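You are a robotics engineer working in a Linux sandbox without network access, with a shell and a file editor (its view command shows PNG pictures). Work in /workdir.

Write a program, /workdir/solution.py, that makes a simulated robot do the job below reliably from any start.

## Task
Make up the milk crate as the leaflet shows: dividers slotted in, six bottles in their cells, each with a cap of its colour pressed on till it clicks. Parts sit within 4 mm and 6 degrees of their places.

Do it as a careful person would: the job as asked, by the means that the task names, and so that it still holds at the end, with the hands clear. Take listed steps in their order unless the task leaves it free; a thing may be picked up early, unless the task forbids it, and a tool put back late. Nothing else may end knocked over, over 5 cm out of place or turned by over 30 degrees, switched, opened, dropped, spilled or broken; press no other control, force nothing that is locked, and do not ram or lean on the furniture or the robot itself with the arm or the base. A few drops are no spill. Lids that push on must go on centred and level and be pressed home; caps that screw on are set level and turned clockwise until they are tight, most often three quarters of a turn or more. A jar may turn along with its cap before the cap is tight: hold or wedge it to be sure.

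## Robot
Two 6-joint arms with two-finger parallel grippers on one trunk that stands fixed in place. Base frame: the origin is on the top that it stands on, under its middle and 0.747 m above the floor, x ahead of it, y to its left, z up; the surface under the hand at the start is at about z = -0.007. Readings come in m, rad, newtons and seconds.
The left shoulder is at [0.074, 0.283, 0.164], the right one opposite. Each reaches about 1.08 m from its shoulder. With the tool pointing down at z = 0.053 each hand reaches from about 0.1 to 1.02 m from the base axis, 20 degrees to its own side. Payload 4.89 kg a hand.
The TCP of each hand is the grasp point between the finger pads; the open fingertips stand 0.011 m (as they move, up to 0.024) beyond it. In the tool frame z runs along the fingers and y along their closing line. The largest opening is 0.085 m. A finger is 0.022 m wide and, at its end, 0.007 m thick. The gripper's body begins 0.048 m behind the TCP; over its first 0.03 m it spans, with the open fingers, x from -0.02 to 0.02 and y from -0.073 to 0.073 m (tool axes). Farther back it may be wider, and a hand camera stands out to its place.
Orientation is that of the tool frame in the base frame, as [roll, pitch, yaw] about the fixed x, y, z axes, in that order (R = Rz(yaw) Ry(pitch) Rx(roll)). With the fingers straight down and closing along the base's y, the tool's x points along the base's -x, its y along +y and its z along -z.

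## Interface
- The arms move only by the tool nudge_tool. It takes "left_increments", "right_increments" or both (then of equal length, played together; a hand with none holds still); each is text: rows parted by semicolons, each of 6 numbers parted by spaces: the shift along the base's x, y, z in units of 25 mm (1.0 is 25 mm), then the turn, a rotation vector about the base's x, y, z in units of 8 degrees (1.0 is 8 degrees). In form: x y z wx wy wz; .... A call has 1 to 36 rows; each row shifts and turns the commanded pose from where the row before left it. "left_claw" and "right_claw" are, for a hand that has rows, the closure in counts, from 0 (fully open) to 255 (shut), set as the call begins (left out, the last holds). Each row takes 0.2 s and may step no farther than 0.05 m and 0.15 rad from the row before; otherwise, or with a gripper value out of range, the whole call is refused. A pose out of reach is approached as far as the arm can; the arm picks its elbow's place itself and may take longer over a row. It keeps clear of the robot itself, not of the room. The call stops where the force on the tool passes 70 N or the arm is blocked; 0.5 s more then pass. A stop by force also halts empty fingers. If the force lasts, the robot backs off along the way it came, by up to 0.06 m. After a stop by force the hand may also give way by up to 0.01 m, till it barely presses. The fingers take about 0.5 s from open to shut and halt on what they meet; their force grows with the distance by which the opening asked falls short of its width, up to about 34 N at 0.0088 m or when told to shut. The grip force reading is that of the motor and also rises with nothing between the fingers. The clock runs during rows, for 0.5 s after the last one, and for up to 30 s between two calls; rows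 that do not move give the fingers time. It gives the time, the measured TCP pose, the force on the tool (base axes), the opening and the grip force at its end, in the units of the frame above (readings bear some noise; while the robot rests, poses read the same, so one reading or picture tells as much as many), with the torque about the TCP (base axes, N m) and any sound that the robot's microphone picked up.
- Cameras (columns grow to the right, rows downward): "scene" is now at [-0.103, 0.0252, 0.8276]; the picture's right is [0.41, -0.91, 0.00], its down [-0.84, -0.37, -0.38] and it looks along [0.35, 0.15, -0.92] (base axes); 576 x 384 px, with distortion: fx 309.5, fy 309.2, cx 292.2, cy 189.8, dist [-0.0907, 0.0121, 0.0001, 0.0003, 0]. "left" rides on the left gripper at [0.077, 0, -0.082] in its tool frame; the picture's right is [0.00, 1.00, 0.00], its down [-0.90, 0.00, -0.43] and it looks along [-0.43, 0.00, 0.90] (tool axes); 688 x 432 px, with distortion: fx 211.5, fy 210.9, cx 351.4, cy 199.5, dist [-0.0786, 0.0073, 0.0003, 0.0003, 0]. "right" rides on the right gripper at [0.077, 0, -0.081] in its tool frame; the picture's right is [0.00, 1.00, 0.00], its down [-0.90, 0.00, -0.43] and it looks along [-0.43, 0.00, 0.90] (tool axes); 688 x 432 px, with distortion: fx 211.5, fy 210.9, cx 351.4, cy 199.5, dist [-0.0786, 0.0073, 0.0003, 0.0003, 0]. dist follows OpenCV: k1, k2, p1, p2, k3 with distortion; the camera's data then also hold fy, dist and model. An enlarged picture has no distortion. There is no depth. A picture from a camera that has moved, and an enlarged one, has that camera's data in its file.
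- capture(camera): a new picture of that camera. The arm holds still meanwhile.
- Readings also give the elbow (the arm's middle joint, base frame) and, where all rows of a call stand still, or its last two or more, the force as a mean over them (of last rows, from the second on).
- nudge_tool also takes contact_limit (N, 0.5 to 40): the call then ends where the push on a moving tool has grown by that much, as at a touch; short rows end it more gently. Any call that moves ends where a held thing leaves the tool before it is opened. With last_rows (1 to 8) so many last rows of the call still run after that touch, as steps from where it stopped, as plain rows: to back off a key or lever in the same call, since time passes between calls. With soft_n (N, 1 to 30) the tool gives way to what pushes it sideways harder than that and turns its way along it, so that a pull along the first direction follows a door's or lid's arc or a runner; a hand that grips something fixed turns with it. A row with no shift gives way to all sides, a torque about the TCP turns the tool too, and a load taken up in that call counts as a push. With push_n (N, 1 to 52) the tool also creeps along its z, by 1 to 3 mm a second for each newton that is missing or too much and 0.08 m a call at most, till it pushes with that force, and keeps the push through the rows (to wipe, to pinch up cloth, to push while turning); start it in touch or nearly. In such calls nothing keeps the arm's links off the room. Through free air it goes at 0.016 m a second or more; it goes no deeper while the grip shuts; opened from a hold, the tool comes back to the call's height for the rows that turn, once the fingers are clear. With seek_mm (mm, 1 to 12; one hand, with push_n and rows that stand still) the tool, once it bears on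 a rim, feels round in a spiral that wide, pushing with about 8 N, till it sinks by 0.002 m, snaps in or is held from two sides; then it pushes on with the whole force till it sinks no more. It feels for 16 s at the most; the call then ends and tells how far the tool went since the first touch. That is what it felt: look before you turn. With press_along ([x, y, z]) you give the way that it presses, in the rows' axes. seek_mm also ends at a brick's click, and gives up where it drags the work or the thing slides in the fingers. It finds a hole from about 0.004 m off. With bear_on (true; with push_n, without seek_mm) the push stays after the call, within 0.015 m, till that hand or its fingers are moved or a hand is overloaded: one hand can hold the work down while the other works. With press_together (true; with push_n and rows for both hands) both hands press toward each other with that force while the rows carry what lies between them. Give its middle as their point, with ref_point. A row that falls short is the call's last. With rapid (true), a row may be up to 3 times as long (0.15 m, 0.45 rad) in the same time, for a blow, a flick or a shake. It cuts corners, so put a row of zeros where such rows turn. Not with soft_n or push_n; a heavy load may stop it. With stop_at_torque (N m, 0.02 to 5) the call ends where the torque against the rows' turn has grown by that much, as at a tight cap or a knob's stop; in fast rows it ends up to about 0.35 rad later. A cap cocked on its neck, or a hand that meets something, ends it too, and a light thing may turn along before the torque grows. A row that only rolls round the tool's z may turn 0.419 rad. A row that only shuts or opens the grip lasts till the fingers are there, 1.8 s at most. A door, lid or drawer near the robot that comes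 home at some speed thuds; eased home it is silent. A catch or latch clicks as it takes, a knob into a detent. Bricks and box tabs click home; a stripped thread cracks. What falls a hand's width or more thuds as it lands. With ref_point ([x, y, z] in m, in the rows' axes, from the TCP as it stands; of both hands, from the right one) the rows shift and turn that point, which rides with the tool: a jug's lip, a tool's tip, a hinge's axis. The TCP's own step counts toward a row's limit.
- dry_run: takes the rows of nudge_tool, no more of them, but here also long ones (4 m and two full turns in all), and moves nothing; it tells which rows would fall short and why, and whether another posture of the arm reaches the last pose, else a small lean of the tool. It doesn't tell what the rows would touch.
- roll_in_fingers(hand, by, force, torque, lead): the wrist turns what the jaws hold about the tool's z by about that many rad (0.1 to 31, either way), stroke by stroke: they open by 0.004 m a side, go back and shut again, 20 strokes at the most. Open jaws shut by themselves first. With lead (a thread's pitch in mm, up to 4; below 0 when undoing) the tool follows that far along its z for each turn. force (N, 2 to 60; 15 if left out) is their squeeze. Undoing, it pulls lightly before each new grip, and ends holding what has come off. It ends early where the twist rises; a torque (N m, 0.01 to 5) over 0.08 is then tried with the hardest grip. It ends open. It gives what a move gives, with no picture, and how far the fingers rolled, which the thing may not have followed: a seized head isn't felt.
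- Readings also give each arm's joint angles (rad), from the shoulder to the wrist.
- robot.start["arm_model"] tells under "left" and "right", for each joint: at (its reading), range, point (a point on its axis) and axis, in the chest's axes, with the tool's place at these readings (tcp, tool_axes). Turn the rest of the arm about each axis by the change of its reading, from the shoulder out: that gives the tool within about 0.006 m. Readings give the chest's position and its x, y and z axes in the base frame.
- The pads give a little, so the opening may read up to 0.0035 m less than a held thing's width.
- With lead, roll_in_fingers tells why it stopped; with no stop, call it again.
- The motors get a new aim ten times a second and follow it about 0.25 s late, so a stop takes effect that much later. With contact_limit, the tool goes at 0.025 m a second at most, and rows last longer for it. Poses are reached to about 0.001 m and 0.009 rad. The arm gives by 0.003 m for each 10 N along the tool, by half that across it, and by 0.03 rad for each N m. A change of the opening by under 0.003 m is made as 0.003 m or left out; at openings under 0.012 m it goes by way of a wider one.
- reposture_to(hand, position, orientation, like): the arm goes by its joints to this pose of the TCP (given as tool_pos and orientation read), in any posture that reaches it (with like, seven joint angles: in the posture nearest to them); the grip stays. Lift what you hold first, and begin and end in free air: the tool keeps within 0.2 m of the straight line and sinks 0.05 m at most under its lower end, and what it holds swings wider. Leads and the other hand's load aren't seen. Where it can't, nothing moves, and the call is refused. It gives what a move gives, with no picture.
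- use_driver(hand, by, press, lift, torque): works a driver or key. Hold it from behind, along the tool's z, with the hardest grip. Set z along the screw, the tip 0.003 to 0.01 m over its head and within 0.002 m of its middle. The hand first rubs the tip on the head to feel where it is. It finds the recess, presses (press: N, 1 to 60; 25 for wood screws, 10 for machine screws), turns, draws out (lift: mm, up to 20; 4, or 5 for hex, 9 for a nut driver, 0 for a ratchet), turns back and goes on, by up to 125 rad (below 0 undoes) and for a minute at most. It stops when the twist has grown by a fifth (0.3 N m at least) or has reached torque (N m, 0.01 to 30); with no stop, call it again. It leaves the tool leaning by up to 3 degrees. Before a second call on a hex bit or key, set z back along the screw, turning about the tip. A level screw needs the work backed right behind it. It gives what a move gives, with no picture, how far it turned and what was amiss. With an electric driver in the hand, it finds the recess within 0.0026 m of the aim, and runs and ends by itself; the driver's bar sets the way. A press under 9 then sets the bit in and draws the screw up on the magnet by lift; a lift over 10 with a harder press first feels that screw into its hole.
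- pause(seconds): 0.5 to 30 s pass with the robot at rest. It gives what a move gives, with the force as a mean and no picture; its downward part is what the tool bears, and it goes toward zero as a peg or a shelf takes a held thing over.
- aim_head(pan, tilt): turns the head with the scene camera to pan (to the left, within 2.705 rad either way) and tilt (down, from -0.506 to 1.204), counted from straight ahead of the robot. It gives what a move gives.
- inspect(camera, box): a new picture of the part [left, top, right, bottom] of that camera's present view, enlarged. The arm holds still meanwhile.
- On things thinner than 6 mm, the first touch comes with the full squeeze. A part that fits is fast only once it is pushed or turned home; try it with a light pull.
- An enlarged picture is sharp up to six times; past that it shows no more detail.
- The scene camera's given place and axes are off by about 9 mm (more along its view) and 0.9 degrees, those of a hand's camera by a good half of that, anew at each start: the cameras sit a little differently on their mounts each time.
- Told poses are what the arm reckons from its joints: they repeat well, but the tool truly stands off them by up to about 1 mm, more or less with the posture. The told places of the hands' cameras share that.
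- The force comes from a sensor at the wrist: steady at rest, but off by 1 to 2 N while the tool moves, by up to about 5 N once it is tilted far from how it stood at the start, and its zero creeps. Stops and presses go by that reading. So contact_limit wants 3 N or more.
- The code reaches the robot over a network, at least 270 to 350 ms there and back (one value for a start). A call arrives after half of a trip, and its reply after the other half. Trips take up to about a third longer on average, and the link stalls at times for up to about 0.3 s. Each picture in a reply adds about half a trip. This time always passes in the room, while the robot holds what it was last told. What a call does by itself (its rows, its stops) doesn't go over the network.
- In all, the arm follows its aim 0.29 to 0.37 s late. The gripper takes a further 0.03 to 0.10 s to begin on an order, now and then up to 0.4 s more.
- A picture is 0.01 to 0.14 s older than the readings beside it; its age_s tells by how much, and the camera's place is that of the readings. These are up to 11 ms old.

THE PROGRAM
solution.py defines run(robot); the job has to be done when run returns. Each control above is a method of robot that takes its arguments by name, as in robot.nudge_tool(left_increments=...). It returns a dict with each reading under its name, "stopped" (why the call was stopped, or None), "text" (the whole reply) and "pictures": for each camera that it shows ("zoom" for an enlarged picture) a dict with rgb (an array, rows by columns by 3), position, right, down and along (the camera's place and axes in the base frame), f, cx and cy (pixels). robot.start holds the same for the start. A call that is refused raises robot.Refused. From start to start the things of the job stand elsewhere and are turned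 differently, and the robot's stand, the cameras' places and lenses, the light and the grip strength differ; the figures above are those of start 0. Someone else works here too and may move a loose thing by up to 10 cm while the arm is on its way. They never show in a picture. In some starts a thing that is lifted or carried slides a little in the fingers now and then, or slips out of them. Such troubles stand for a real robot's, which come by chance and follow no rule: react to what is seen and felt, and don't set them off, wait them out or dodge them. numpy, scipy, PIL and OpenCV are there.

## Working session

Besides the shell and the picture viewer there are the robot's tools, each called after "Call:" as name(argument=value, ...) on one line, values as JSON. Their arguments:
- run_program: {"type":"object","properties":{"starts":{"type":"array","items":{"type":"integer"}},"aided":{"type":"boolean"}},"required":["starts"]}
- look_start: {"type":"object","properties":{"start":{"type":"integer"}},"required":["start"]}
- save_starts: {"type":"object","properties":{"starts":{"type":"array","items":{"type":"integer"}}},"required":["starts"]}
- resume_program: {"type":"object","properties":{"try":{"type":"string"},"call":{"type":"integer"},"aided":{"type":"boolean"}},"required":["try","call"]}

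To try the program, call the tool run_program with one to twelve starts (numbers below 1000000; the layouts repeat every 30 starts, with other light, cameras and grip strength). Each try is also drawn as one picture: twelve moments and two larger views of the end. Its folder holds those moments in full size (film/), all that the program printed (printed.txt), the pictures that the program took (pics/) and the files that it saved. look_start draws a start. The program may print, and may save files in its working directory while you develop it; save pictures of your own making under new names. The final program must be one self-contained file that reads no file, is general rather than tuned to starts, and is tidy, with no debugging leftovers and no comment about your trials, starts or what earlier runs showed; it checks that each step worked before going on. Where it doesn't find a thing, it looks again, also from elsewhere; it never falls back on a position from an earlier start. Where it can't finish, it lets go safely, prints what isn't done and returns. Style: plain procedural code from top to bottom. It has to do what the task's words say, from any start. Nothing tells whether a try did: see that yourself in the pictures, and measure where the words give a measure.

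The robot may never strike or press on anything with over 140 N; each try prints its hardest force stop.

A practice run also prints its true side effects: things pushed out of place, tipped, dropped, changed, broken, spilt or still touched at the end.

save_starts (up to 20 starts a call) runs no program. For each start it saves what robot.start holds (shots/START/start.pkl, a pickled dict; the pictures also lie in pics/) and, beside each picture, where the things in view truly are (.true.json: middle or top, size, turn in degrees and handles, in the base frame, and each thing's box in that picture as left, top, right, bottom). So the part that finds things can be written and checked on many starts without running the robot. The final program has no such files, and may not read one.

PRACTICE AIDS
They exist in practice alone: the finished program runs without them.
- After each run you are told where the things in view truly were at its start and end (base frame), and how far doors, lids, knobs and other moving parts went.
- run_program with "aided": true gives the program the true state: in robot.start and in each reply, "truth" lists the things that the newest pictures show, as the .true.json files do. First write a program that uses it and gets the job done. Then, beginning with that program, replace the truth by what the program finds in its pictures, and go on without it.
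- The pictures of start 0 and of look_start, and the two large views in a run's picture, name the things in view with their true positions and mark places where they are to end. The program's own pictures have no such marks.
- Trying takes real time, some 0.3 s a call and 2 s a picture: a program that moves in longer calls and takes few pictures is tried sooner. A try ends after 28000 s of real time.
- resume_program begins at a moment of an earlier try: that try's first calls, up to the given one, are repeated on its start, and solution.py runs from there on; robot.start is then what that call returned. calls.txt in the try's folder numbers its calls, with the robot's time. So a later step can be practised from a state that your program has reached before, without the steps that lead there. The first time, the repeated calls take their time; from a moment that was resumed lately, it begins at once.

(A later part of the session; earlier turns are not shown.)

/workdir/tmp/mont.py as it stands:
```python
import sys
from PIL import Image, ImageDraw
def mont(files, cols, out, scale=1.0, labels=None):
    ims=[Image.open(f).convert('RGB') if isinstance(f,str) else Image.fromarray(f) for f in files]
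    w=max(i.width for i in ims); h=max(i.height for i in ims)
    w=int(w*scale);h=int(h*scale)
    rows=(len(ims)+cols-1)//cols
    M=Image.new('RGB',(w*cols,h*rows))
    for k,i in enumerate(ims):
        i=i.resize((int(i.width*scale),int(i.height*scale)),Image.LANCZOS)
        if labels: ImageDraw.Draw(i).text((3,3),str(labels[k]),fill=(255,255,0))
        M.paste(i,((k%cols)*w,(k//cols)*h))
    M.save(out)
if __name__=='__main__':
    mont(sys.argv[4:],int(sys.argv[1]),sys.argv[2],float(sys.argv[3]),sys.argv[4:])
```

```bash
cd /workdir && cat dev/p3*.py dev/p4*.py
```

```text
# ---------------------------------------------------------------- planning free ways

BALLS_PER_LINK = (0, 10, 9, 4, 3, 6)
LINK_OF_BALL = np.repeat(np.arange(6), BALLS_PER_LINK)
TRAVEL_MARGIN, SHOULDER_MARGIN, ROBOT_MARGIN = 0.025, 0.014, 0.011
NO_LOAD = np.zeros((0, 4))


def arm_balls(hand, joints, tool_balls):
    """Middles (poses, balls, 3) and radii of the balls that cover the arm and what rides on its tool."""
    position, axes, links = forward(hand, np.atleast_2d(joints))
    middles = [a + (b - a) * t for (a, b, _), n in zip(links, BALLS_PER_LINK) for t in np.linspace(0, 1, n)]
    riding = position[:, None] + tool_balls[:, :3] @ np.swapaxes(axes, 1, 2)
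    radii = np.r_[np.repeat([r for _, _, r in links], BALLS_PER_LINK), tool_balls[:, 3]]
    return np.concatenate([np.stack(middles, 1), riding], 1), radii, links


def room_left(hand, joints, tool_balls, solids, floor):
    """For each pose and ball: the room to the solids and the floor, and the room to spare to the robot itself."""
    middles, radii, links = arm_balls(hand, joints, tool_balls)
    link = np.r_[LINK_OF_BALL, np.full(len(tool_balls), 6)]
    room = np.minimum(solid_distance(middles, solids + BASE_PLATES), middles[..., 2] - floor)
    foot, top, radius = forward(OTHER[hand], np.zeros(6))[2][0]
    spare = np.minimum(segment_distance(middles, foot, top) - radius - ROBOT_MARGIN,
                       solid_distance(middles, MAST) - 0.02)
    for own, first in ((0, 3), (1, 4), (2, 6)):
        start, end, radius = links[own]
        distance = segment_distance(middles[:, link >= first], start[:, None], end[:, None]) - radius - ROBOT_MARGIN
        spare[:, link >= first] = np.minimum(spare[:, link >= first], distance)
    return room - radii, spare - radii


def within_limits(joints):
    """Whether the joints are inside their ranges, with the wrist well out from the shoulder's axis."""
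    q2, q3, q4 = joints[..., 1], joints[..., 2], joints[..., 3]
    reach = UPPER_ARM * np.sin(q2) + FOREARM * np.sin(q2 + q3) + WRIST * np.cos(q2 + q3 - q4)
    return np.all((joints > JOINT_LOW) & (joints < JOINT_HIGH), -1) & (reach > 0.07)


def arms_apart(hand, middles, radii, other_joints):
    """The room to spare between the balls of one arm, in each of its poses, and the other arm."""
    position, axes, links = forward(OTHER[hand], other_joints)
    links = links[1:] + [(position + axes @ [0.02, 0, -0.08], position - 0.045 * axes[:, 2], 0.115)]
    return np.min([(segment_distance(middles, a, b) - r - radii).min(-1) for a, b, r in links], 0) - ROBOT_MARGIN


def fill_in(corners, step):
    """Joint angles along straight legs between the corners, at most `step` apart."""
    legs = [np.linspace(a, b, int(np.abs(b - a).max() / step) + 2)[1:] for a, b in zip(corners, corners[1:])]
    return np.concatenate([[corners[0]]] + legs)


def swing_range(hand, swing, solids):
    """How far the first joint can turn either way from `swing`: the shoulder sweeps lower than a bottle's top."""
    swings = swing + np.outer([-1, 1], np.arange(0, 6, 0.02))
    shoulder, _, radius = forward(hand, swings[..., None] * np.eye(6)[0])[2][1]
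    room = solid_distance(shoulder, solids) - radius
    steps = np.cumprod(room >= min(SHOULDER_MARGIN, room[0, 0] - 0.001), axis=1).sum(1) - 1
    return swings[0, steps[0]] - 0.01, swings[1, steps[1]] + 0.01


def find_route(job, hand, start, goal, tool_balls, solids, other_joints=None):
    """Corners of a free way in joint angles, or None. No ball needs more room than it has at the two ends."""
    def slack(joints):
        room, spare = room_left(hand, joints, tool_balls, solids, job.table)
        room[:, :2] += TRAVEL_MARGIN - SHOULDER_MARGIN + 0.003
        columns = [room - TRAVEL_MARGIN, spare]
        if other_joints is not None:
            columns.append(arms_apart(hand, *arm_balls(hand, joints, tool_balls)[:2], other_joints)[:, None])
        return np.concatenate(columns, 1)

    def free(joints):
        level = forward(hand, joints)[1][:, 2] @ axes[0, 2] > least_level
        return level & np.all(slack(joints) >= allowed, 1)

    least, most = swing_range(hand, start[0], solids)
    if not least <= goal[0] <= most:
        return None
    ends = np.array([start, goal])
    positions, axes, _ = forward(hand, ends)
    allowed = np.minimum(slack(ends).min(0) - 0.002, 0)
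    keeps_level = len(tool_balls) > len(hand_balls(0)) and axes[0, 2] @ axes[1, 2] > 0.98
    least_level = 0.95 if keeps_level else -1.0
    if free(fill_in(ends, 0.03)).all():
        return ends

    chance = np.random.default_rng(0)
    stops = [(p + rise * UP, a) for p, a in zip(positions, axes) for rise in (0.03, 0.07, 0.12, 0.2)]
    stops += [(p - back * a[:, 2], a) for p, a in zip(positions, axes) for back in (0.05, 0.1)]
    for share in chance.uniform(-0.1, 1.1, 150):
        position, between, _ = forward(hand, start + np.clip(share, 0, 1) * (goal - start))
        spin = yaw_of(between) - yaw_of(axes[0]) + chance.normal(0, 0.4)
        stops.append((position + chance.normal([0, 0, 0.1], [0.09, 0.09, 0.07]),
                      turn(spin * UP) @ axes[0] if keeps_level else between))
    stops = inverse(hand, *map(np.array, zip(*stops)))
    stops = stops[within_limits(stops)]
    corners = np.concatenate([ends, stops[free(stops)][:40] if len(stops) else stops])
    cost = effort(corners[:, None], corners) + 0.15
    checked = set()
    for _ in range(150):
        before = dijkstra(cost, indices=1, return_predecessors=True)[1]
        if before[0] < 0:
            return None
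        way = [0]
        while way[-1] != 1:
            way.append(before[way[-1]])
        for leg in zip(way, way[1:]):
            if leg not in checked and not free(fill_in(corners[list(leg)], 0.03)).all():
                cost[leg] = cost[leg[::-1]] = np.inf
                break
            checked.add(leg)
        else:
            return corners[way]
    return None


def effort(start, goal):
    return np.linalg.norm((goal - start) * [1, 1, 1, 0.5, 0.5, 0.35], axis=-1)


def way_aside(job, hand, swept, tool_balls):
    """A route that takes the other arm clear of these poses of `hand`, or as nearly clear as it can get."""
    other, solids = OTHER[hand], solids_of(job.things)
    now = joints_of(job, other)
    middles, radii, _ = arm_balls(hand, swept, tool_balls[::3])
    apart_now = arms_apart(hand, middles, radii, now).min()
    if apart_now > 0.02:
        return now[None]
    least, most = np.clip(swing_range(other, now[0], solids), -2.0, 1.6)
    rests = [np.array([swing, lean, bend, lean + bend, np.pi / 2, np.clip(now[5], -1.5, 1.5)])
             for swing in np.linspace(least, most, 12)
             for lean, bend in ((-0.45, 1.75), (-0.8, 1.5), (-0.45, 0.9), (0.2, 1.2))]
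    apart = np.array([arms_apart(hand, middles, radii, rest).min() for rest in rests])
    merit = np.minimum(apart, 0.05) - 0.005 * effort(np.array(rests), [-0.3, -0.45, 1.75, 1.3, np.pi / 2, 0])
    for index in np.argsort(-merit)[:12]:
        if apart[index] > apart_now + 0.002:
            route = find_route(job, other, now, rests[index], riding_balls(job, other), solids, joints_of(job, hand))
            if route is not None:
                return route
    return now[None]


def plan_way(job, hand, start, poses, tool_balls, solids):
    """Routes for the other arm, out of the way, and for this one, to the first of the poses; or None."""
    route = find_route(job, hand, start, poses[0], tool_balls, solids)
    if route is None:
        return None
    swept = np.concatenate([fill_in(route, 0.1), poses])
    aside = way_aside(job, hand, swept, tool_balls)
    apart = arms_apart(hand, *arm_balls(hand, swept, tool_balls)[:2], aside[-1])
    if apart[-len(poses):].min() < 0:
        return None
    if apart.min() < 0.005:
        route = find_route(job, hand, start, poses[0], tool_balls, solids, aside[-1])
    return None if route is None else (aside, route)


# ---------------------------------------------------------------- moving


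def tool_pose(job, hand):
    angles = job.reading[hand + "_orientation"]
    return np.array(job.reading[hand + "_tool_pos"]), Rotation.from_euler("xyz", angles).as_matrix()


def joints_of(job, hand):
    return inverse(hand, *job.aim[hand])


def finger_gap(job, hand):
    return job.reading[hand + "_finger_gap"]


def riding_balls(job, hand):
    return np.r_[hand_balls(finger_gap(job, hand)), job.load[hand]]


def play(job, hand, positions, axes, gap=None, **options):
    """Send the tool through the poses, one a row. Tells whether it got to the last one."""
    if gap is not None:
        options[hand + "_claw"] = claw_count(gap)
    positions = np.concatenate([[job.aim[hand][0]], positions])
    axes = np.concatenate([[job.aim[hand][1]], axes])
    rows = np.c_[np.diff(positions, axis=0) / 0.025, turn_between(axes[:-1], axes[1:]) / np.radians(8)]
    for first in range(0, len(rows), 36):
        text = "; ".join(" ".join(f"{value:.4f}" for value in row) for row in rows[first:first + 36])
        job.reading = job.robot.nudge_tool(**{hand + "_increments": text}, **options)
        job.heard += str(job.reading.get("heard", ""))
        position, now = tool_pose(job, hand)
        if job.reading["stopped"] or "out of reach" in job.reading["text"]:
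            job.aim[hand] = position, now
            if "as much as was asked" in job.reading["text"]:
                line = unit(positions[-1] - positions[0])
                job.aim[hand] = positions[0] + line * (line @ (position - positions[0])), axes[-1]
            return False
    job.aim[hand] = positions[-1], axes[-1]
    return True


def glide(job, hand, position, axes=None, step=0.035, **options):
    """Move the tool in a straight line."""
    start, start_axes = job.aim[hand]
    spin = np.zeros(3) if axes is None else turn_between(start_axes, axes)
    rows = int(max(np.linalg.norm(position - start) / step, np.linalg.norm(spin) / 0.12)) + 1
    shares = np.arange(1, rows + 1)[:, None] / rows
    return play(job, hand, start + shares * (position - start), turn(shares * spin) @ start_axes, **options)


def set_fingers(job, hand, gap, rows=2):
    position, axes = job.aim[hand]
    play(job, hand, [position] * rows, [axes] * rows, gap)


def follow(job, hand, route, gap=None):
    """Drive along a planned route, easing in and out of each leg."""
    if len(route) < 2:
        return True
    joints = []
    for start, end in zip(route, route[1:]):
        fine = np.linspace(start, end, 41)
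        positions, axes, _ = forward(hand, fine)
        rows = np.max([np.linalg.norm(np.diff(positions, axis=0), axis=1) / 0.046,
                       np.linalg.norm(turn_between(axes[:-1], axes[1:]), axis=1) / 0.14,
                       np.abs(np.diff(fine, axis=0)).max(1) / 0.2 + 1e-6], 0)
        rows = np.r_[0, np.cumsum(rows)]
        marks = np.cumsum(np.r_[0.5, np.ones(int(rows[-1])), 0.5])
        joints += [start + share * (end - start)
                   for share in np.interp(marks / marks[-1] * rows[-1], rows, np.linspace(0, 1, 41))]
    arrived = play(job, hand, *forward(hand, np.array(joints))[:2], gap)
    # The commanded pose is never told, so the reckoning of it is drawn toward the readings in free air.
    (aim, aim_axes), (position, axes) = job.aim[hand], tool_pose(job, hand)
    job.aim[hand] = aim + 0.3 * (position - aim), turn(0.3 * turn_between(aim_axes, axes)) @ aim_axes
    return arrived


def travel(job, hand, position, axes, gap=None, then=()):
    """Go by a free way to the pose, with room made for going on to the positions `then`. Tells whether it got there."""
    balls = np.r_[hand_balls(max(gap or 0, finger_gap(job, hand))), job.load[hand]]
    now, solids = joints_of(job, hand), solids_of(job.things)
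    poses = inverse(hand, np.array([position, *then]), axes)
    if not within_limits(poses).all():
        return False
    room, spare = room_left(hand, [now, poses[0]], balls, solids, job.table)
    if spare[1].min() < -0.003 or np.any(room[1] < np.minimum(room[0] - 0.002, 0.002)):
        return False
    plan = plan_way(job, hand, now, poses, balls, solids)
    return plan is not None and follow(job, OTHER[hand], plan[0]) and follow(job, hand, plan[1], gap)
```

```bash
cd /workdir && cat dev/p5*.py dev/p6*.py dev/p7*.py
```

```text
# ---------------------------------------------------------------- pictures
# A view is a picture with its camera's pose. A field tells how well each of its pixels suits a colour.
# A pose is judged by how sharply that field falls off across the outline that the thing would have there.

HUES = {"wood": (33, 17), "red": (0, 13), "green": (130, 45), "blue": (221, 17)}  # middle and half width, degrees


def new_view(job, camera, picture):
    view = SimpleNamespace(
        camera=camera, rgb=picture["rgb"], fields={}, position=np.array(picture["position"]),
        axes=np.stack([picture["right"], picture["down"], picture["along"]], 1),
        focal=np.array([picture["f"], picture.get("fy", picture["f"])]),
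        middle=np.array([picture["cx"], picture["cy"]]), bulge=picture.get("dist", (0.0, 0.0))[:2])
    if camera not in job.gains:
        # Most of the table is bare and grey, which tells the camera's colour cast.
        grey = table_pixels(job, view, view.rgb + 1.0)
        job.gains[camera] = np.nanmedian(grey.mean(1, keepdims=True) / grey, 0)
    return view


def table_grid(job, middle, reach, step):
    x, y = (np.arange(m - r, m + r + step / 2, step) for m, r in zip(middle, reach))
    return np.stack(np.meshgrid(x, y, [job.table]), -1).reshape(-1, 3)


def table_pixels(job, view, image):
    return sample(image.astype(np.float32), project(job, view, table_grid(job, (0.3, 0.0), (0.25, 0.5), 0.01)))


def camera_pose(job, view):
    mount = job.mounts[view.camera]
    return view.position + view.axes @ mount[:3], view.axes @ turn(mount[3:])


def pixels(view, points):
    """Where points that are given in the camera's axes show in the picture."""
    flat = points[..., :2] / np.maximum(points[..., 2:], 0.002)
    square = np.minimum(flat[..., :1] ** 2 + flat[..., 1:] ** 2, 9)
    return np.clip(view.middle + view.focal * flat * (1 + square * (view.bulge[0] + view.bulge[1] * square)), -9e3, 9e3)


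def project(job, view, points):
    position, axes = camera_pose(job, view)
    return pixels(view, (points - position) @ axes)


def sample(image, places):
    """The picture's values at these pixels; NaN outside it."""
    rows = np.resize(places, (len(places) // 1024 + 1, 1024, 2)).astype(np.float32)
    values = cv2.remap(image, rows, None, cv2.INTER_LINEAR, borderValue=(np.nan,) * 3)
    return values.reshape(-1, *image.shape[2:])[:len(places)]


def field(job, view, name):
    if name not in view.fields:
        rgb = cv2.GaussianBlur(view.rgb.astype(np.float32), (0, 0), 0.7) * job.gains[view.camera]
        hue, saturation, value = cv2.split(cv2.cvtColor(rgb, cv2.COLOR_RGB2HSV))
        strength = saturation * value / (value + 20)
        if name == "paper":
            white = np.log(rgb.min(2) + 10)
            result = np.clip((white - np.nanmedian(table_pixels(job, view, white))) / 0.4, 0, 1)
        elif name == "glass":
            width = int(np.clip(view.focal[0] / 60, 2, 15)) * 2 + 1
            result = np.minimum(cv2.morphologyEx(np.log(value + 15), cv2.MORPH_BLACKHAT, np.ones((width, width))), 1)
        else:
            middle, half = HUES[name]
            off = np.abs((hue - middle + 180) % 360 - 180)
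            result = np.clip((half - off) / 5 + 0.5, 0, 1) * np.clip((strength - 0.08) / 0.28, 0, 1)
        view.fields[name] = result.astype(np.float32)
    return view.fields[name]


def edges_of(solid, weight=1.0):
    """A solid's edges in short pieces: middle, extent, the normals of the two faces that meet there, weight."""
    is_round, middle, axes, half = solid
    if is_round:
        corners = np.array([half[0] * 1.006 * heading(angle) for angle in np.arange(24) * np.pi / 12])
    else:
        corners = np.array([(1, 1, 0), (-1, 1, 0), (-1, -1, 0), (1, -1, 0)]) * half
    following = np.roll(corners, -1, 0)
    sides, rise = unit(np.cross(following - corners, UP)), half[2] * UP
    pieces = []
    for a, b, side, last_side in zip(corners, following, sides, np.roll(sides, 1, 0)):
        for start, end, face in ((a + rise, b + rise, UP), (a - rise, b - rise, -UP), (a - rise, a + rise, last_side)):
            count = int(6 * np.linalg.norm(end - start) / max(*half, 0.06)) + 1
            extent = (end - start) / count
            pieces += [np.r_[middle + axes @ (start + (i + 0.5) * extent), axes @ extent, axes @ side, axes @ face,
                             weight] for i in range(count)]
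    return np.array(pieces)


def contrast(view, image, edges, positions, axes, margin):
    """For each pose, in the camera's axes: the field just inside the outline less the field just outside it."""
    points, extents, first, second = (edges[:, i:i + 3] for i in (0, 3, 6, 9))
    eyes = -np.einsum("ni,nij->nj", positions, axes)
    a, b = (eyes @ normals.T - np.sum(points * normals, 1) for normals in (first, second))
    pose, piece = np.nonzero(a * b < 0)
    rays = points[piece] - eyes[pose]
    outward = unit(first[piece] * np.abs(b[pose, piece, None]) + second[piece] * np.abs(a[pose, piece, None]))
    lengths = np.linalg.norm(np.cross(extents[piece], unit(rays)), axis=1)
    on, beside = (pixels(view, np.einsum("nij,nj->ni", axes[pose], r)) for r in (rays, rays + margin * outward))
    shares = np.array([-1, -0.6, -0.2, 0.2, 0.6, 1])
    values = sample(image, (on + shares[:, None, None] * (beside - on)).reshape(-1, 2)).reshape(len(shares), -1)
    drops = np.nan_to_num(-np.sign(shares) @ values / 3) * edges[piece, 12]
    return np.bincount(pose, lengths * drops, len(eyes)) / np.maximum(np.bincount(pose, lengths, len(eyes)), 1e-6)


def scores(job, views, images, edges, positions, axes, margin):
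    """The contrast for each view and each pose in the base frame."""
    axes = np.broadcast_to(axes, (len(positions), 3, 3))
    poses = [camera_pose(job, view) for view in views]
    return np.array([contrast(view, image, edges, (positions - place) @ frame, frame.T @ axes, margin)
                     for view, image, (place, frame) in zip(views, images, poses)])


def best_fit(merit, spread, margins):
    """The offsets, of about this spread, at which merit(offsets, margin) peaks; found by narrowing random draws."""
    chance, spread = np.random.default_rng(0), np.array(spread, float)
    free = np.count_nonzero(spread)
    best, steps = 0 * spread, np.diag(spread)
    for margin in np.r_[np.geomspace(*margins, 4 + 2 * free), [margins[1]] * free]:
        draws = chance.normal(size=(15 * free, len(steps) + len(spread)))
        draws = draws @ np.r_[steps, np.diag(spread) * 0.1 * margin / margins[0]]
        trials = best + np.r_[draws, -draws]
        far = np.sum((trials / np.maximum(spread, 1e-9)) ** 2, 1)
        leaders = trials[np.argsort(0.001 * far - merit(trials, margin))[:6 * free]]
        best, steps = leaders.mean(0), (leaders - best) / np.sqrt(len(leaders))
    return best, merit(best[None], margins[1])[0]


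# ---------------------------------------------------------------- finding things

LABEL_FOOT, LABEL_TOP = 0.022, 0.085
RACK_SEATS = (("long divider", RACK_PITCH), ("short divider", 0.0), ("short divider", -RACK_PITCH))
LOOKS = {kind: edges_of(solids[0]) for kind, solids in SOLIDS.items()}
LOOKS["rack"] = edges_of(block([0.12, 0.12, WALL]))
# Of a bottle, the label shows well, and its inside at half strength through the glass.
LOOKS["bottle"] = np.r_[edges_of(drum(BOTTLE_RADIUS, LABEL_FOOT, LABEL_TOP)),
                        edges_of(drum(BOTTLE_RADIUS, LABEL_TOP - 0.0002, LABEL_TOP), -0.5)]


def shifted(edges, offset):
    return np.c_[edges[:, :3] + offset, edges[:, 3:]]


def unexplained(job, view, thing):
    """The field of the thing's colour, without what the other known things account for."""
    image = field(job, view, thing.colour).copy()
    for other in job.things:
        if other is not thing and other.colour in (thing.colour, "paper"):
            corners = project(job, view, in_base(other, LOOKS[other.kind][:, :3]))
            cv2.fillConvexPoly(image, cv2.convexHull(corners.round().astype(np.int32)), np.nan)
    return image


def pooled(by_view):
    """A thing may be hidden in many views, so only the three best ones count."""
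    return np.sort(by_view, 0)[-3:].mean(0)


def search(job, views, images, edges, places, attitudes, margin):
    """Tries each attitude (offset, axes) at each place. Gives the best score with its pose."""
    middle = attitudes[0][0] + attitudes[0][1] @ edges[:, :3].mean(0)
    hints = [sample(cv2.dilate(np.nan_to_num(image), np.ones((5, 5))), project(job, view, places + middle))
             for view, image in zip(views, images)]
    places = places[np.argsort(-np.nansum(hints, 0))[:600]]
    found = []
    for offset, axes in attitudes:
        merit = pooled(scores(job, views, images, edges, places + offset, axes, margin))
        found.append((merit.max(), places[np.argmax(merit)] + offset, axes))
    return max(found, key=lambda candidate: candidate[0])


def refine(job, views, images, edges, position, axes, spread, margins):
    def merit(offsets, margin):
        return scores(job, views, images, edges, position + offsets[:, :3], turn(offsets[:, 3:]) @ axes, margin).mean(0)

    offset, score = best_fit(merit, spread, margins)
    return score, position + offset[:3], turn(offset[3:]) @ axes


def turned(count, period=2 * np.pi):
    return [(np.zeros(3), turn(angle * UP)) for angle in np.arange(count) * period / count]


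def calibrate(job, views, crate, crate_spread):
    """Fits how a camera sits on its mount, and the crate's pose with it, to that camera's views of the crate."""
    images = [field(job, view, "wood") for view in views]

    def merit(offsets, margin):
        positions, axes = crate.position + offsets[:, 6:9], turn(offsets[:, 9:] * UP) @ crate.axes
        back = turn(-offsets[:, 3:6])
        return np.mean([contrast(view, image, LOOKS["crate"],
                                 np.einsum("nij,nj->ni", back, (positions - view.position) @ view.axes - offsets[:, :3]),
                                 back @ view.axes.T @ axes, margin) for view, image in zip(views, images)], 0)

    offsets, score = best_fit(merit, [0.004] * 3 + [0.008] * 3 + [crate_spread] * 3 + [4 * crate_spread], (0.02, 0.001))
    job.mounts[views[0].camera] = offsets[:6]
    crate.position, crate.axes = crate.position + offsets[6:9], turn(offsets[9] * UP) @ crate.axes
    return score


# ---------------------------------------------------------------- choosing grips
# A hold is the pose of a thing in the tool frame. A grip is a hand, a hold, and the tool poses that lead to it.

WIDTH = {"long divider": 0.004, "short divider": 0.004, "bottle": 2 * NECK_RADIUS, "cap": 2 * CAP_RADIUS}
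CRUISE = 0.18  # over the table: higher than all that stands on it
HOVER = 0.06


def is_upright(thing):
    return thing.axes[2, 2] > 0.9


def new_hold(tilt, height, width, depth, aside=0.0):
    """The pads pinch the thing's axis at `height`, `depth` behind their tips and `aside` from their middle."""
    axes = tool_axes(0.0, tilt).T
    position = np.array([aside, 0.0, tip_length(width) - depth]) - height * axes[:, 2]
    return SimpleNamespace(position=position, axes=axes, width=width, tilt=tilt)


def holds_for(thing):
    width = WIDTH[thing.kind]
    if thing.kind in BOARDS:
        # A short divider is held off its middle, where it crosses the long one.
        return [new_hold(0.0, 0.056, width, 0.02, 0.0 if thing.kind == "long divider" else 0.022)]
    if thing.kind == "cap":
        return [new_hold(tilt, 0.0075, width, 0.005 - 0.004 * abs(tilt), -0.006 * np.sign(tilt))
                for tilt in (0, 0.25, -0.25, 0.5, -0.5, 0.75, -0.75)]
    if is_upright(thing):
        return [new_hold(tilt, 0.135, width, 0.012) for tilt in (0, 0.3, -0.3, 0.6, -0.6, 0.9, -0.9, 1.2)]
    return [new_hold(tilt, 0.08, 2 * BOTTLE_RADIUS, 0.014) for tilt in (-1.0, -0.8, -1.25, -1.5)]


def tool_poses(kind, position, axes, hold):
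    """The tool poses at which the held thing has this pose, or one that is alike."""
    spins = np.arange(0, 2 * np.pi - 0.01, np.pi if kind in BOARDS else np.pi / 12)
    tool = axes @ turn(spins[:, None] * UP) @ hold.axes.T
    return position - tool @ hold.position, tool


def clearance(job, hand, positions, axes, balls, solids):
    """For each tool pose the least room to the things about; -1 where the arm can't take that pose."""
    joints = inverse(hand, positions, axes)
    result = np.full(len(joints), -1.0)
    able = within_limits(joints)
    if able.any():
        room, spare = room_left(hand, joints[able], balls, solids, job.table - 0.02)
        room[:, :len(LINK_OF_BALL)] -= 0.008
        result[able] = np.where(spare.min(1) > 0, room.min(1), -1.0)
    return result


def obstacles(job, thing):
    """The solids that the hand has to keep off while it takes or sets this thing."""
    homes = ("crate", "rack", *BOARDS) if thing.kind in BOARDS else ()
    return solids_of([other for other in job.things if other is not thing and other.kind not in homes])


def highest(job, hand, position, axes, balls, solids, most):
    """The highest place, up to `most` above this one, that the tool can go straight up to."""
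    line = position + np.linspace(0, max(most, 0), 12)[:, None] * UP
    room = clearance(job, hand, line, axes, balls, solids)
    return line[max(np.sum(np.cumprod(room > min(room[0] - 0.002, 0.004))) - 1, 0)]


def grips_on(job, thing):
    """The grips that have room at the thing, the best first."""
    grips, solids = [], obstacles(job, thing)
    for hand, hold in itertools.product(HANDS, holds_for(thing)):
        opening = min(hold.width + 0.022, FULL_GAP)
        positions, axes = tool_poses(thing.kind, thing.position, thing.axes, hold)
        offsets = [0, -0.5 * HOVER * axes[..., 2], -HOVER * axes[..., 2], 0.03 * UP]
        room = np.min([clearance(job, hand, positions + offset, axes, hand_balls(opening), solids)
                       for offset in offsets], 0)
        joints = inverse(hand, positions, axes)
        least, most = swing_range(hand, joints_of(job, hand)[0], solids_of(job.things))
        able = (room > 0.003) & (np.abs(axes[:, 2, 1]) < 0.15) & (joints[:, 0] > least) & (joints[:, 0] < most)
        costs = (4 * abs(hold.tilt - holds_for(thing)[0].tilt) + 100 * np.maximum(0.018 - room, 0)
                 + 0.3 * effort(joints_of(job, hand), joints) + np.maximum(1.2 - joints[:, 2], 0))
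        grips += [SimpleNamespace(thing=thing, hand=hand, hold=hold, opening=opening, position=positions[i],
                                  axes=axes[i], cost=costs[i]) for i in np.flatnonzero(able)]
    return sorted(grips, key=lambda grip: grip.cost)


def settings(job, grip, goal, start):
    """The tool poses that set the held thing at the goal, the best first, each with the place to come down from."""
    thing, hand, hold = grip.thing, grip.hand, grip.hold
    positions, axes = tool_poses(thing.kind, goal.position, goal.axes, hold)
    rise = max(job.table + CRUISE - goal.position[2], 0.08)
    balls, solids = hand_balls(hold.width + 0.012), obstacles(job, thing)
    room = np.min([clearance(job, hand, positions + height * UP, axes, balls, solids)
                   for height in (0, 0.03, rise)], 0)
    joints = inverse(hand, positions, axes)
    least, most = swing_range(hand, start[0], solids)
    costs = 100 * np.maximum(0.015 - room, 0) + 0.5 * effort(start, joints)
    if thing.kind == "bottle":
        # The fingers open across the crate, where the walls stand firm; the short dividers would swing aside.
        costs += 8 * np.abs(axes[:, :, 1] @ goal.axes[:, 0])
    return [(positions[i], axes[i], positions[i] + rise * UP)
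            for i in np.argsort(costs) if room[i] > 0.002 and least < joints[i, 0] < most]


def can_carry(job, grip, goal):
    """Whether the hand has a free way to the grip and on to the goal. Notes where it comes from and lifts to."""
    hand, thing = grip.hand, grip.thing
    balls, near = hand_balls(grip.opening), obstacles(job, thing)
    loaded = np.r_[hand_balls(grip.hold.width), load_balls(thing.kind, grip.hold)]
    hover = grip.position - HOVER * grip.axes[:, 2]
    grip.lookout = highest(job, hand, hover, grip.axes, balls, near, job.table + CRUISE + 0.025 - hover[2])
    grip.lifted = highest(job, hand, grip.position, grip.axes, loaded, near,
                          max(job.table + CRUISE - thing.position[2], 0.03))
    poses = inverse(hand, np.array([grip.lookout, grip.position, grip.lifted]), grip.axes)
    ends = settings(job, grip, goal, poses[2])
    if not ends or grip.lifted[2] < grip.position[2] + 0.015:
        return False
    position, axes, over = ends[0]
    others = solids_of([other for other in job.things if other is not thing])
    return (plan_way(job, hand, joints_of(job, hand), poses, balls, solids_of(job.things)) is not None and
            plan_way(job, hand, poses[2], inverse(hand, np.array([over, position]), axes), loaded, others) is not None)


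def choose_grip(job, errands):
    """The best grip that serves one of the errands (thing, goal), with its goal; None where there is none."""
    options = [(grip, goal) for thing, goal in errands for grip in grips_on(job, thing)]
    options.sort(key=lambda option: option[0].cost - urgency(option[0].thing))
    return next(((grip, goal) for grip, goal in options if can_carry(job, grip, goal)), None)


def urgency(thing):
    """A bottle that stands within the sweep of a shoulder hinders that arm, so it goes first."""
    distance = min(np.linalg.norm((thing.position - SHOULDER * MIRROR[hand])[:2]) for hand in HANDS)
    return 100 * max(0.25 - distance, 0) if thing.kind == "bottle" and is_upright(thing) else 0.0
```

```bash
cd /workdir && cat dev/x6.py tmp/dv.py tmp/t1.py tmp/t2.py
```

```text
import pickle,time
LOG=[]; ZOOM=True
def truth_things(truth):
    T=[]
    for t in truth:
        k=[k for k in ('cap','bottle','crate','long divider','short divider') if k in t['name']]
        if not k: continue
        n=t['name']; col='green' if 'semi' in n or 'green' in n else 'blue' if 'whole' in n or 'blue' in n else 'red' if k[0] in('cap','bottle') else None
        R=turn(np.radians(t['yaw'])*UP); p=np.array(t['centre'])-t['size'][2]/2*UP
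        if t['tilt']>45:
            R=R@turn([np.pi/2,0,0]); p=np.array(t['centre'])-R[:,2]*t['size'][2]/2
        o=new_thing(k[0],p,R,col); o.tilt=t['tilt']; o.centre=np.array(t['centre']); T.append(o)
    return T
def proj(pic,P):
    d=np.array(P)-pic['position']; x=d@pic['right']/(d@pic['along']); y=d@pic['down']/(d@pic['along'])
    k=pic.get('dist',np.zeros(5)); r2=x*x+y*y; g=1+k[0]*r2+k[1]*r2*r2
    return np.stack([pic['f']*x*g+pic['cx'],pic.get('fy',pic['f'])*y*g+pic['cy']],-1)
def shot(job,h,tag,pts=None,**extra):
    r=job.robot.capture(camera=h); ps=[r['pictures'][h]]
    if pts is not None and ZOOM:
        u=proj(ps[0],pts); b=np.r_[np.maximum(u.min(0)-12,0),np.minimum(u.max(0)+12,[688,432])]
        ps.append(job.robot.inspect(camera=h,box=[int(v) for v in b])['pictures']['zoom'])
    for p in ps: LOG.append(dict(p,rgb=cv2.imencode('.png',p['rgb'])[1],camera=h,tag=tag,truth=r['truth'],t=job.reading['t'],tool={g:tool_pose(job,g) for g in HANDS},joints={g:joints_of(job,g) for g in HANDS},gap={g:finger_gap(job,g) for g in HANDS},**extra))
    return truth_things(r['truth'])
def ball(c,r): return c+np.array(list(itertools.product((-r,r),(-r,r),(0,))))
def sync(job,T,skip=None):
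    for t in job.things:
        c=[o for o in T if o.kind==t.kind and o.colour==t.colour and not any(x is not t and x.kind==t.kind and np.linalg.norm(x.position-o.position)<0.015 for x in job.things)]
        if c:
            o=min(c,key=lambda o:np.linalg.norm(o.position-t.position)); d=np.linalg.norm(o.position-t.position)
            if d<0.13:
                if d>0.004 or abs(np.sin(yaw_of(o.axes)-yaw_of(t.axes)))>0.05 and t.kind not in('cap','bottle'): say(job,'MOVED',t.kind,t.colour,t.position.round(3),o.position.round(3),o.tilt,np.degrees(yaw_of(o.axes)-yaw_of(t.axes)).round())
                t.position,t.axes=o.position,o.axes
def say(job,*a): print('%6.1f'%job.reading['t'],*[('touch' if 'as much as was asked' in str(x) else x) for x in a])
def nearest_pose(job,hand,kind,position,axes,hold):
    if kind in BOARDS:
        P,A=tool_poses(kind,position,axes,hold); i=np.argmax(A[:,:,0]@job.aim[hand][1][:,0]); return P[i],A[i]
    y=job.aim[hand][1][:,1]; A=tool_axes(np.arctan2(y[1],y[0])+np.pi/2,hold.tilt)
    return position-A@hold.position,A
def feel(job,hand,position,force=5,step=0.005):
    ok=glide(job,hand,position,step=step,contact_limit=force)
    if not ok: say(job,'stop',job.reading['stopped'],(tool_pose(job,hand)[0]-position).round(4),np.round(job.reading[hand+'_force'],1))
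    return np.linalg.norm(tool_pose(job,hand)[0]-position)
def inhand(job,hand,T,thing,hold,tag):
    p,R=tool_pose(job,hand); c=[o for o in T if o.kind==thing.kind and o.colour==thing.colour]
    if not c: say(job,tag,'not seen'); return np.zeros(3)
    h={'bottle':.073,'cap':.007}.get(thing.kind,.037); e=hold.position+hold.axes[:,2]*h
    o=min(c,key=lambda o:np.linalg.norm(o.centre-p-R@e)); d=R.T@(o.centre-p)-e
    say(job,tag,'SLIP' if np.linalg.norm(d)>0.003 or o.tilt>1 else '',(d*1000).round(1),'tilt',o.tilt,'gap',finger_gap(job,hand),'F',np.round(job.reading[hand+'_force'],1),np.round(job.reading[hand+'_torque'],3))
    return d
def transfer(job,g,place):
    h,t=g.hand,g.thing; crate=job.crate; top={'bottle':.146,'cap':.014}.get(t.kind,.074); rad={'bottle':.04,'cap':.04}.get(t.kind,.1)
    say(job,'---',t.kind,t.colour,h,g.hold.tilt,t.position.round(3))
    if not travel(job,h,g.lookout,g.axes,g.opening,[g.position,g.lifted]): say(job,'travel failed',job.reading['text'][:200]); return False
    was=t.position; sync(job,shot(job,h,'lookout',kind=t.kind,at=t.position))
    if np.linalg.norm(was-t.position)>0.012: return False
    p,A=nearest_pose(job,h,t.kind,t.position,t.axes,g.hold); glide(job,h,p-HOVER*A[:,2],A)
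    sync(job,shot(job,h,'hover',ball(t.position+top*UP,rad),kind=t.kind,at=t.position))
    if np.linalg.norm(was-t.position)>0.012: glide(job,h,g.lookout); return False
    if feel(job,h,p)>0.004: sync(job,shot(job,h,'blocked')); glide(job,h,p-HOVER*A[:,2]); return False
    set_fingers(job,h,0,3)
    if abs(finger_gap(job,h)-g.hold.width)>0.003:
        say(job,'bad grip',finger_gap(job,h)); set_fingers(job,h,g.opening); glide(job,h,p-HOVER*A[:,2]); sync(job,shot(job,h,'missed')); return False
    job.things=[o for o in job.things if o is not t]; job.load[h]=load_balls(t.kind,g.hold)
    def lost(where):
        if abs(finger_gap(job,h)-g.hold.width)<0.003 and not job.reading['stopped']: return False
        say(job,'LOST',where,job.reading['stopped'],job.reading.get('heard'),finger_gap(job,h),tool_pose(job,h)[0],'grip at',p.round(3))
        job.reading=job.robot.pause(seconds=1.5); job.load[h]=NO_LOAD
        T=shot(job,h,'lost'); q=job.aim[h][0].copy(); q[2]=max(q[2],0.3); glide(job,h,q,gap=0.085); T=shot(job,h,'lost')+T
        c=[o for o in T if o.kind==t.kind and o.colour==t.colour and not any(x.kind==t.kind and np.linalg.norm(x.position-o.position)<0.015 for x in job.things)]
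        for o in c[:1]: say(job,'now',o.centre,o.tilt); job.things.append(o)
        sync(job,T); return True
    glide(job,h,p+0.025*UP,step=0.01) and glide(job,h,p+g.lifted-g.position)
    if lost('lift'): return False
    inhand(job,h,shot(job,h,'lifted',kind=t.kind,hold=vars(g.hold)),t,g.hold,'lifted')
    goal=new_thing(t.kind,in_base(crate,place.position),crate.axes@place.axes,t.colour)
    for pos,A,over in settings(job,g,goal,joints_of(job,h)):
        if travel(job,h,over,A,then=[pos]): break
        if lost('carry'): return False
    else: say(job,'no way'); raise StopIteration
    cpts=in_base(crate,[[a*0.102,b*0.07,z] for a in(-1,1) for b in(-1,1) for z in (0.066,)])
    for attempt in range(5):
        T=shot(job,h,'over',np.r_[cpts if t.kind!='cap' else ball(goal.position,.03),ball(tool_pose(job,h)[0],0.025)] if attempt==0 else None,kind=t.kind,hold=vars(g.hold)); sync(job,T); d=inhand(job,h,T,t,g.hold,'over')
        goal=new_thing(t.kind,in_base(crate,place.position),crate.axes@place.axes,t.colour)
        if t.kind=='cap': goal.position=min((o.position for o in job.things if o.kind=='bottle'),key=lambda q:np.linalg.norm(q-goal.position))+0.136*UP
        pos,A=nearest_pose(job,h,t.kind,goal.position,goal.axes,g.hold)
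        pos=pos-A@(d*[1,0,1])+[0,0,0] if np.linalg.norm(d)>0.002 else pos
        if attempt: pos=pos+0.0015*heading(attempt*np.pi/2+yaw_of(crate.axes))
        clear=0.02 if t.kind=='cap' else 0.085
        glide(job,h,np.r_[pos[:2],job.aim[h][0][2]],A) and glide(job,h,pos+clear*UP,step=0.02)
        if lost('down'): return False
        inhand(job,h,shot(job,h,'near',ball(tool_pose(job,h)[0],rad) if attempt==0 else None,kind=t.kind,hold=vars(g.hold)),t,g.hold,'near')
        say(job,'err',((tool_pose(job,h)[0]-job.aim[h][0])*1000).round(1),turn_between(job.aim[h][1],tool_pose(job,h)[1]).round(4))
        short=feel(job,h,pos-0.004*UP,5,0.004 if t.kind!='cap' else 0.002)
        job.reading['stopped']=None
        if lost('insert'): return False
        if short<0.009: break
        shot(job,h,'stuck',kind=t.kind,hold=vars(g.hold)); glide(job,h,pos+0.11*UP,step=0.02)
    else: say(job,'cannot insert'); raise StopIteration
    if t.kind=='cap':
        job.heard=''; glide(job,h,job.aim[h][0]-0.007*UP,step=0.002); say(job,'press in grip',job.heard,np.round(job.reading[h+'_force'],1),(tool_pose(job,h)[0]-pos).round(4))
        glide(job,h,job.aim[h][0]+0.005*UP)
    set_fingers(job,h,g.hold.width+0.012); job.load[h]=NO_LOAD
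    goal.placed=True; job.things.append(goal)
    glide(job,h,pos+0.06*UP,step=0.015)
    if t.kind=='cap' and 'snap' not in job.heard:
        y=A[:,1]; A=tool_axes(np.arctan2(y[1],y[0])+np.pi/2); q=goal.position+(0.014+tip_length(0.016))*UP
        glide(job,h,q+0.04*UP,A,gap=0.016); glide(job,h,q+0.012*UP); feel(job,h,q-0.004*UP,5,0.003)
        for f in (35,50):
            play(job,h,[job.aim[h][0]]*6,[A]*6,push_n=f); say(job,'push',f,job.heard,np.round(job.reading[h+'_force'],1),(tool_pose(job,h)[0]-q).round(4),job.reading['text'][:150].replace('\n',' '))
            job.aim[h]=tool_pose(job,h)[0],A
            if 'snap' in job.heard: break
        glide(job,h,q+0.06*UP,step=0.015); say(job,'after push err',((tool_pose(job,h)[0]-job.aim[h][0])*1000).round(1))
    sync(job,shot(job,h,'placed',kind=t.kind)); say(job,'placed',(crate.axes.T@(goal.position-crate.position)-place.position).round(4))
    q=job.aim[h][0].copy(); q[2]=max(q[2],0.21); glide(job,h,q)
    return True
def run(robot):
    job=SimpleNamespace(robot=robot,reading=robot.start,heard='',table=-0.005,things=[],load={h:NO_LOAD for h in HANDS})
    job.aim={h:tool_pose(job,h) for h in HANDS}
    def note(T):
        for o in T:
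            if not any(x.kind==o.kind and np.linalg.norm(x.position-o.position)<0.02 for x in job.things): job.things.append(o)
    note(truth_things(robot.start['truth']))
    try:
        for h in HANDS:
            p=job.aim[h][0].copy(); p[2]=0.38; glide(job,h,p,step=0.045)
            q=joints_of(job,h); g=np.array([q[0],-0.2,1.63,1.43-0.25,np.pi/2,0.0])
            follow(job,h,np.array([q,g]))
        job.reading=robot.aim_head(pan=0.0,tilt=1.2)
        for c in ('scene',)+HANDS: note(shot(job,c,'A'))
        crate=job.crate=[t for t in job.things if t.kind=='crate'][0]; job.table=crate.position[2]
        for h in ('right',):
            m=MIRROR[h]; s=m[1]
            for tag,xy,yaw,tl in (('in',(0.14,-0.10),-np.pi/2,0.3),('mid',(0.46,-0.12),np.pi,0.4)):
                if travel(job,h,np.array([*xy,0.38])*m,tool_axes(yaw*s,tl)): note(shot(job,h,tag))
        def G(k,c,x,y,z,a=0): return new_thing(k,[x,y,z],turn(a*UP),c)
        cols=list(zip(('blue','green','red'),(-.064,0,.064)))
        steps=[[G('long divider',None,0,0,.008)],[G('short divider',None,x,0,.008,np.pi/2) for x in(-.032,.032)]]+[[G('bottle',c,x,y,.008) for c,x in cols] for y in(.032,-.032)]+[[G('cap',c,x,y,.144) for c,x in cols for y in(.032,-.032)]]
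        for todo in steps:
            if todo[0].kind=='short divider' and steps[0]: continue
            for _ in range(len(todo)+5):
                if not todo: break
                E=[]
                for pl in todo:
                    goal=new_thing(pl.kind,in_base(crate,pl.position),crate.axes@pl.axes); goal.place=pl
                    if pl.kind=='cap' and not any(o.kind=='bottle' and np.linalg.norm((o.position-goal.position)[:2])<0.01 for o in job.things): continue
                    E+=[(t,goal) for t in job.things if not t.placed and t.kind==pl.kind and t.colour==pl.colour and is_upright(t)]
                r=choose_grip(job,E)
                if r is None: say(job,'no grip'); break
                if transfer(job,r[0],r[1].place): todo[:]=[x for x in todo if x is not r[1].place]
    except StopIteration: pass
    except Exception:
        import traceback; print(traceback.format_exc())
    pickle.dump(LOG,open('log.pkl','wb'))
    print('\n'*3000)
import json,cv2,numpy as np,glob,pickle,os,sys
from PIL import Image
np.set_printoptions(precision=4,suppress=True,linewidth=200)
def load(f):
    j=json.load(open(f.replace('.png','.json'))); p={k:(np.array(v) if isinstance(v,list) else v) for k,v in j.items()}
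    p['rgb']=np.array(Image.open(f).convert('RGB')); return p
def proj0(pic,P):
    d=np.array(P)-pic['position']; z=d@pic['along']; x=d@pic['right']/z; y=d@pic['down']/z
    k=pic.get('dist',np.zeros(5)); r2=x*x+y*y; g=1+k[0]*r2+k[1]*r2*r2
    return np.stack([pic['f']*x*g+pic['cx'],pic.get('fy',pic['f'])*y*g+pic['cy']],-1)
def plane_img(pic,o,ax,ay,w,h,res,grid=0.05):
    U,V=np.meshgrid(np.arange(w)*res,np.arange(h)*res)
    P=np.array(o)+U[...,None]*np.array(ax)+V[...,None]*np.array(ay)
    im=cv2.remap(pic['rgb'],proj0(pic,P).astype(np.float32),None,cv2.INTER_LINEAR)
    if grid:
        n=int(round(grid/res)); im[::n,::3]=(255,255,0); im[::3,::n]=(255,255,0)
    return im
def save(im,f='tmp/m1.png'): Image.fromarray(im).save(f)
def load_survey(d):
    log,truth=pickle.load(open(d+'/survey.pkl','rb'))
    for v in log: v['rgb']=cv2.imdecode(v['rgb'],1)
    return log,truth
sys.path.insert(0,'/workdir/tmp')
from mont import mont
def load_log(d):
    log=pickle.load(open(d+'/log.pkl','rb'))
    for v in log: v['rgb']=cv2.imdecode(v['rgb'],1)
    return log
def parts(*n):
    for k in n: exec(open(glob.glob(f'/workdir/dev/p{k}_*.py')[0]).read(),globals())
SURVEYS=[d for d in sorted(glob.glob('/workdir/runs/00[89]_start*')+glob.glob('/workdir/runs/010_start*'),key=lambda d:int(d.split('start')[1])) if os.path.exists(d+'/survey.pkl')]
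def new_job():
    return SimpleNamespace(table=-0.005,things=[],gains={},mounts={c:np.zeros(6) for c in ('scene','left','right')})
def pad(im): return cv2.copyMakeBorder(im,0,432-im.shape[0],0,688-im.shape[1],0)
def truth_things(truth):
    T=[]
    for t in truth:
        k=[k for k in ('cap','bottle','crate','long divider','short divider','rack') if k in t['name']]
        if not k: continue
        n=t['name']; col='green' if 'semi' in n or 'green' in n else 'blue' if 'whole' in n or 'blue' in n else 'red' if k[0] in('cap','bottle') else 'wood'
        R=turn(np.radians(t['yaw'])*UP); p=np.array(t['centre'])-t['size'][2]/2*UP
        if t['tilt']>45:
            R=R@turn([-np.pi/2,0,0]); p=np.array(t['centre'])-R[:,2]*t['size'][2]/2
        o=new_thing(k[0],p,R,col); o.tilt=t['tilt']; o.centre=np.array(t['centre'])
        if not any(x.kind==o.kind and np.linalg.norm(x.centre-o.centre)<0.01 for x in T): T.append(o)
    return T
def fieldpic(job,v):
    f=lambda n:field(job,v,n)[...,None]
    return np.clip(f('wood')*[200,160,0]+f('red')*[255,0,0]+f('green')*[0,255,0]+f('blue')*[0,80,255]+f('paper')*[150,150,150],0,255).astype(np.uint8)
def draw(job,v,im,edges,p,R,col=(255,0,255)):
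    e=(camera_pose(job,v)[0]-p)@R; on=np.sum((e-edges[:,:3])*edges[:,6:9],1)*np.sum((e-edges[:,:3])*edges[:,9:12],1)<0
    for x in edges[on]:
        u=project(job,v,p+np.array([x[:3]-x[3:6]*0.3,x[:3]+x[3:6]*0.3])@R.T)
        cv2.line(im,*[tuple(int(round(a*16)) for a in w) for w in u],col,1,cv2.LINE_AA,4)
    return im
exec(open('tmp/dv.py').read())
parts(0,1,2,5,6)
import time
ims=[];lab=[]
for d in SURVEYS:
    log,truth=load_survey(d); job=new_job(); T=truth_things(truth); t0=time.time()
    V=[new_view(job,v['camera'],v) for v in log if v['tag']=='A']
    out=d[-7:]
    for kind,col,att,edges,mid,reach in (('leaflet','paper',[a for a in turned(72) if abs(yaw_of(a[1])+np.pi/2)<0.9],LOOKS['leaflet'],(0.45,0),(0.25,0.4)),('crate','wood',turned(12,np.pi),LOOKS['crate'],(0.3,0),(0.3,0.45)),('rack','wood',turned(24),np.concatenate([LOOKS['rack']]+[shifted(LOOKS[k],[0,y,WALL]) for k,y in RACK_SEATS]),(0.3,0),(0.3,0.5))):
        o=new_thing(kind,[0,0,0],LEVEL,col); I=[unexplained(job,v,o) for v in V]
        G=table_grid(job,mid,reach,0.015)
        if kind=='leaflet':
            s,p,R=max(((m.max(),G[np.argmax(m)],a) for _,a in att for m in [pooled(scores(job,V,I,edges,G,a,0.025))]),key=lambda c:c[0])
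        else: s,p,R=search(job,V,I,edges,G,att,0.025)
        s2,o.position,o.axes=refine(job,V,I,edges,p,R,[.008,.008,0,0,0,.1],(0.025,0.012)); job.things.append(o)
        tt=[t for t in T if t.kind==kind]
        if kind=='rack': D=[t for t in T if 'divider' in t.kind]; tt=[new_thing('rack',np.mean([t.position for t in D],0),D[0].axes)]
        if kind=='leaflet': tt=[new_thing('leaflet',np.array(t['centre'])-0.0965*heading(np.radians(t['yaw']+90)),turn(np.radians(t['yaw'])*UP)) for t in truth if 'leaflet' in t['name'] and t['yaw']<0]
        per=180 if kind=='crate' else 360
        out+=' | %s %.2f %.2f '%(kind,s,s2)+('%s %.0f'%(((o.position-tt[0].position)[:2]*1000).round(),(np.degrees(yaw_of(o.axes)-yaw_of(tt[0].axes))+per/2)%per-per/2) if tt else '')
        if len(ims)<12 and kind=='leaflet' and SURVEYS.index(d)%4==2: ims+=[pad(draw(job,v,v.rgb.copy(),edges,o.position,o.axes)) for v in V]
    print(out,'%.1fs'%(time.time()-t0),flush=True)
mont(ims,3,'tmp/m1.png',0.8)
exec(open('tmp/dv.py').read())
parts(0,1,2,5,6)
import time
res={}
for d in SURVEYS[int(sys.argv[1])::2]:
    log,truth=load_survey(d); job=new_job(); T=truth_things(truth); t0=time.time()
    V=[new_view(job,v['camera'],v) for v in log]
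    c=[t for t in T if t.kind=='crate'][0]; out=d[-7:]
    for h in HANDS:
        o=new_thing('crate',np.r_[c.position[:2]+np.random.normal(0,.006,2),-0.005],turn(np.random.normal(0,.02)*UP)@c.axes,'wood')
        W=[w for w,v in zip(V,log) if v['tag']=='cal' and v['camera']==h]
        if len(W)<2: continue
        s=calibrate(job,W,o,0.006)
        out+=' | %d %.2f %s %.1f  %s %s'%(len(W),s,((o.position-c.position)*1000).round(1),np.degrees(yaw_of(o.axes@c.axes.T)),(job.mounts[h][:3]*1000).round(1),np.degrees(job.mounts[h][3:]).round(2))
    print(out,'%.1fs'%(time.time()-t0),flush=True)
    pickle.dump(job.mounts,open(d+'/mounts.pkl','wb'))
```

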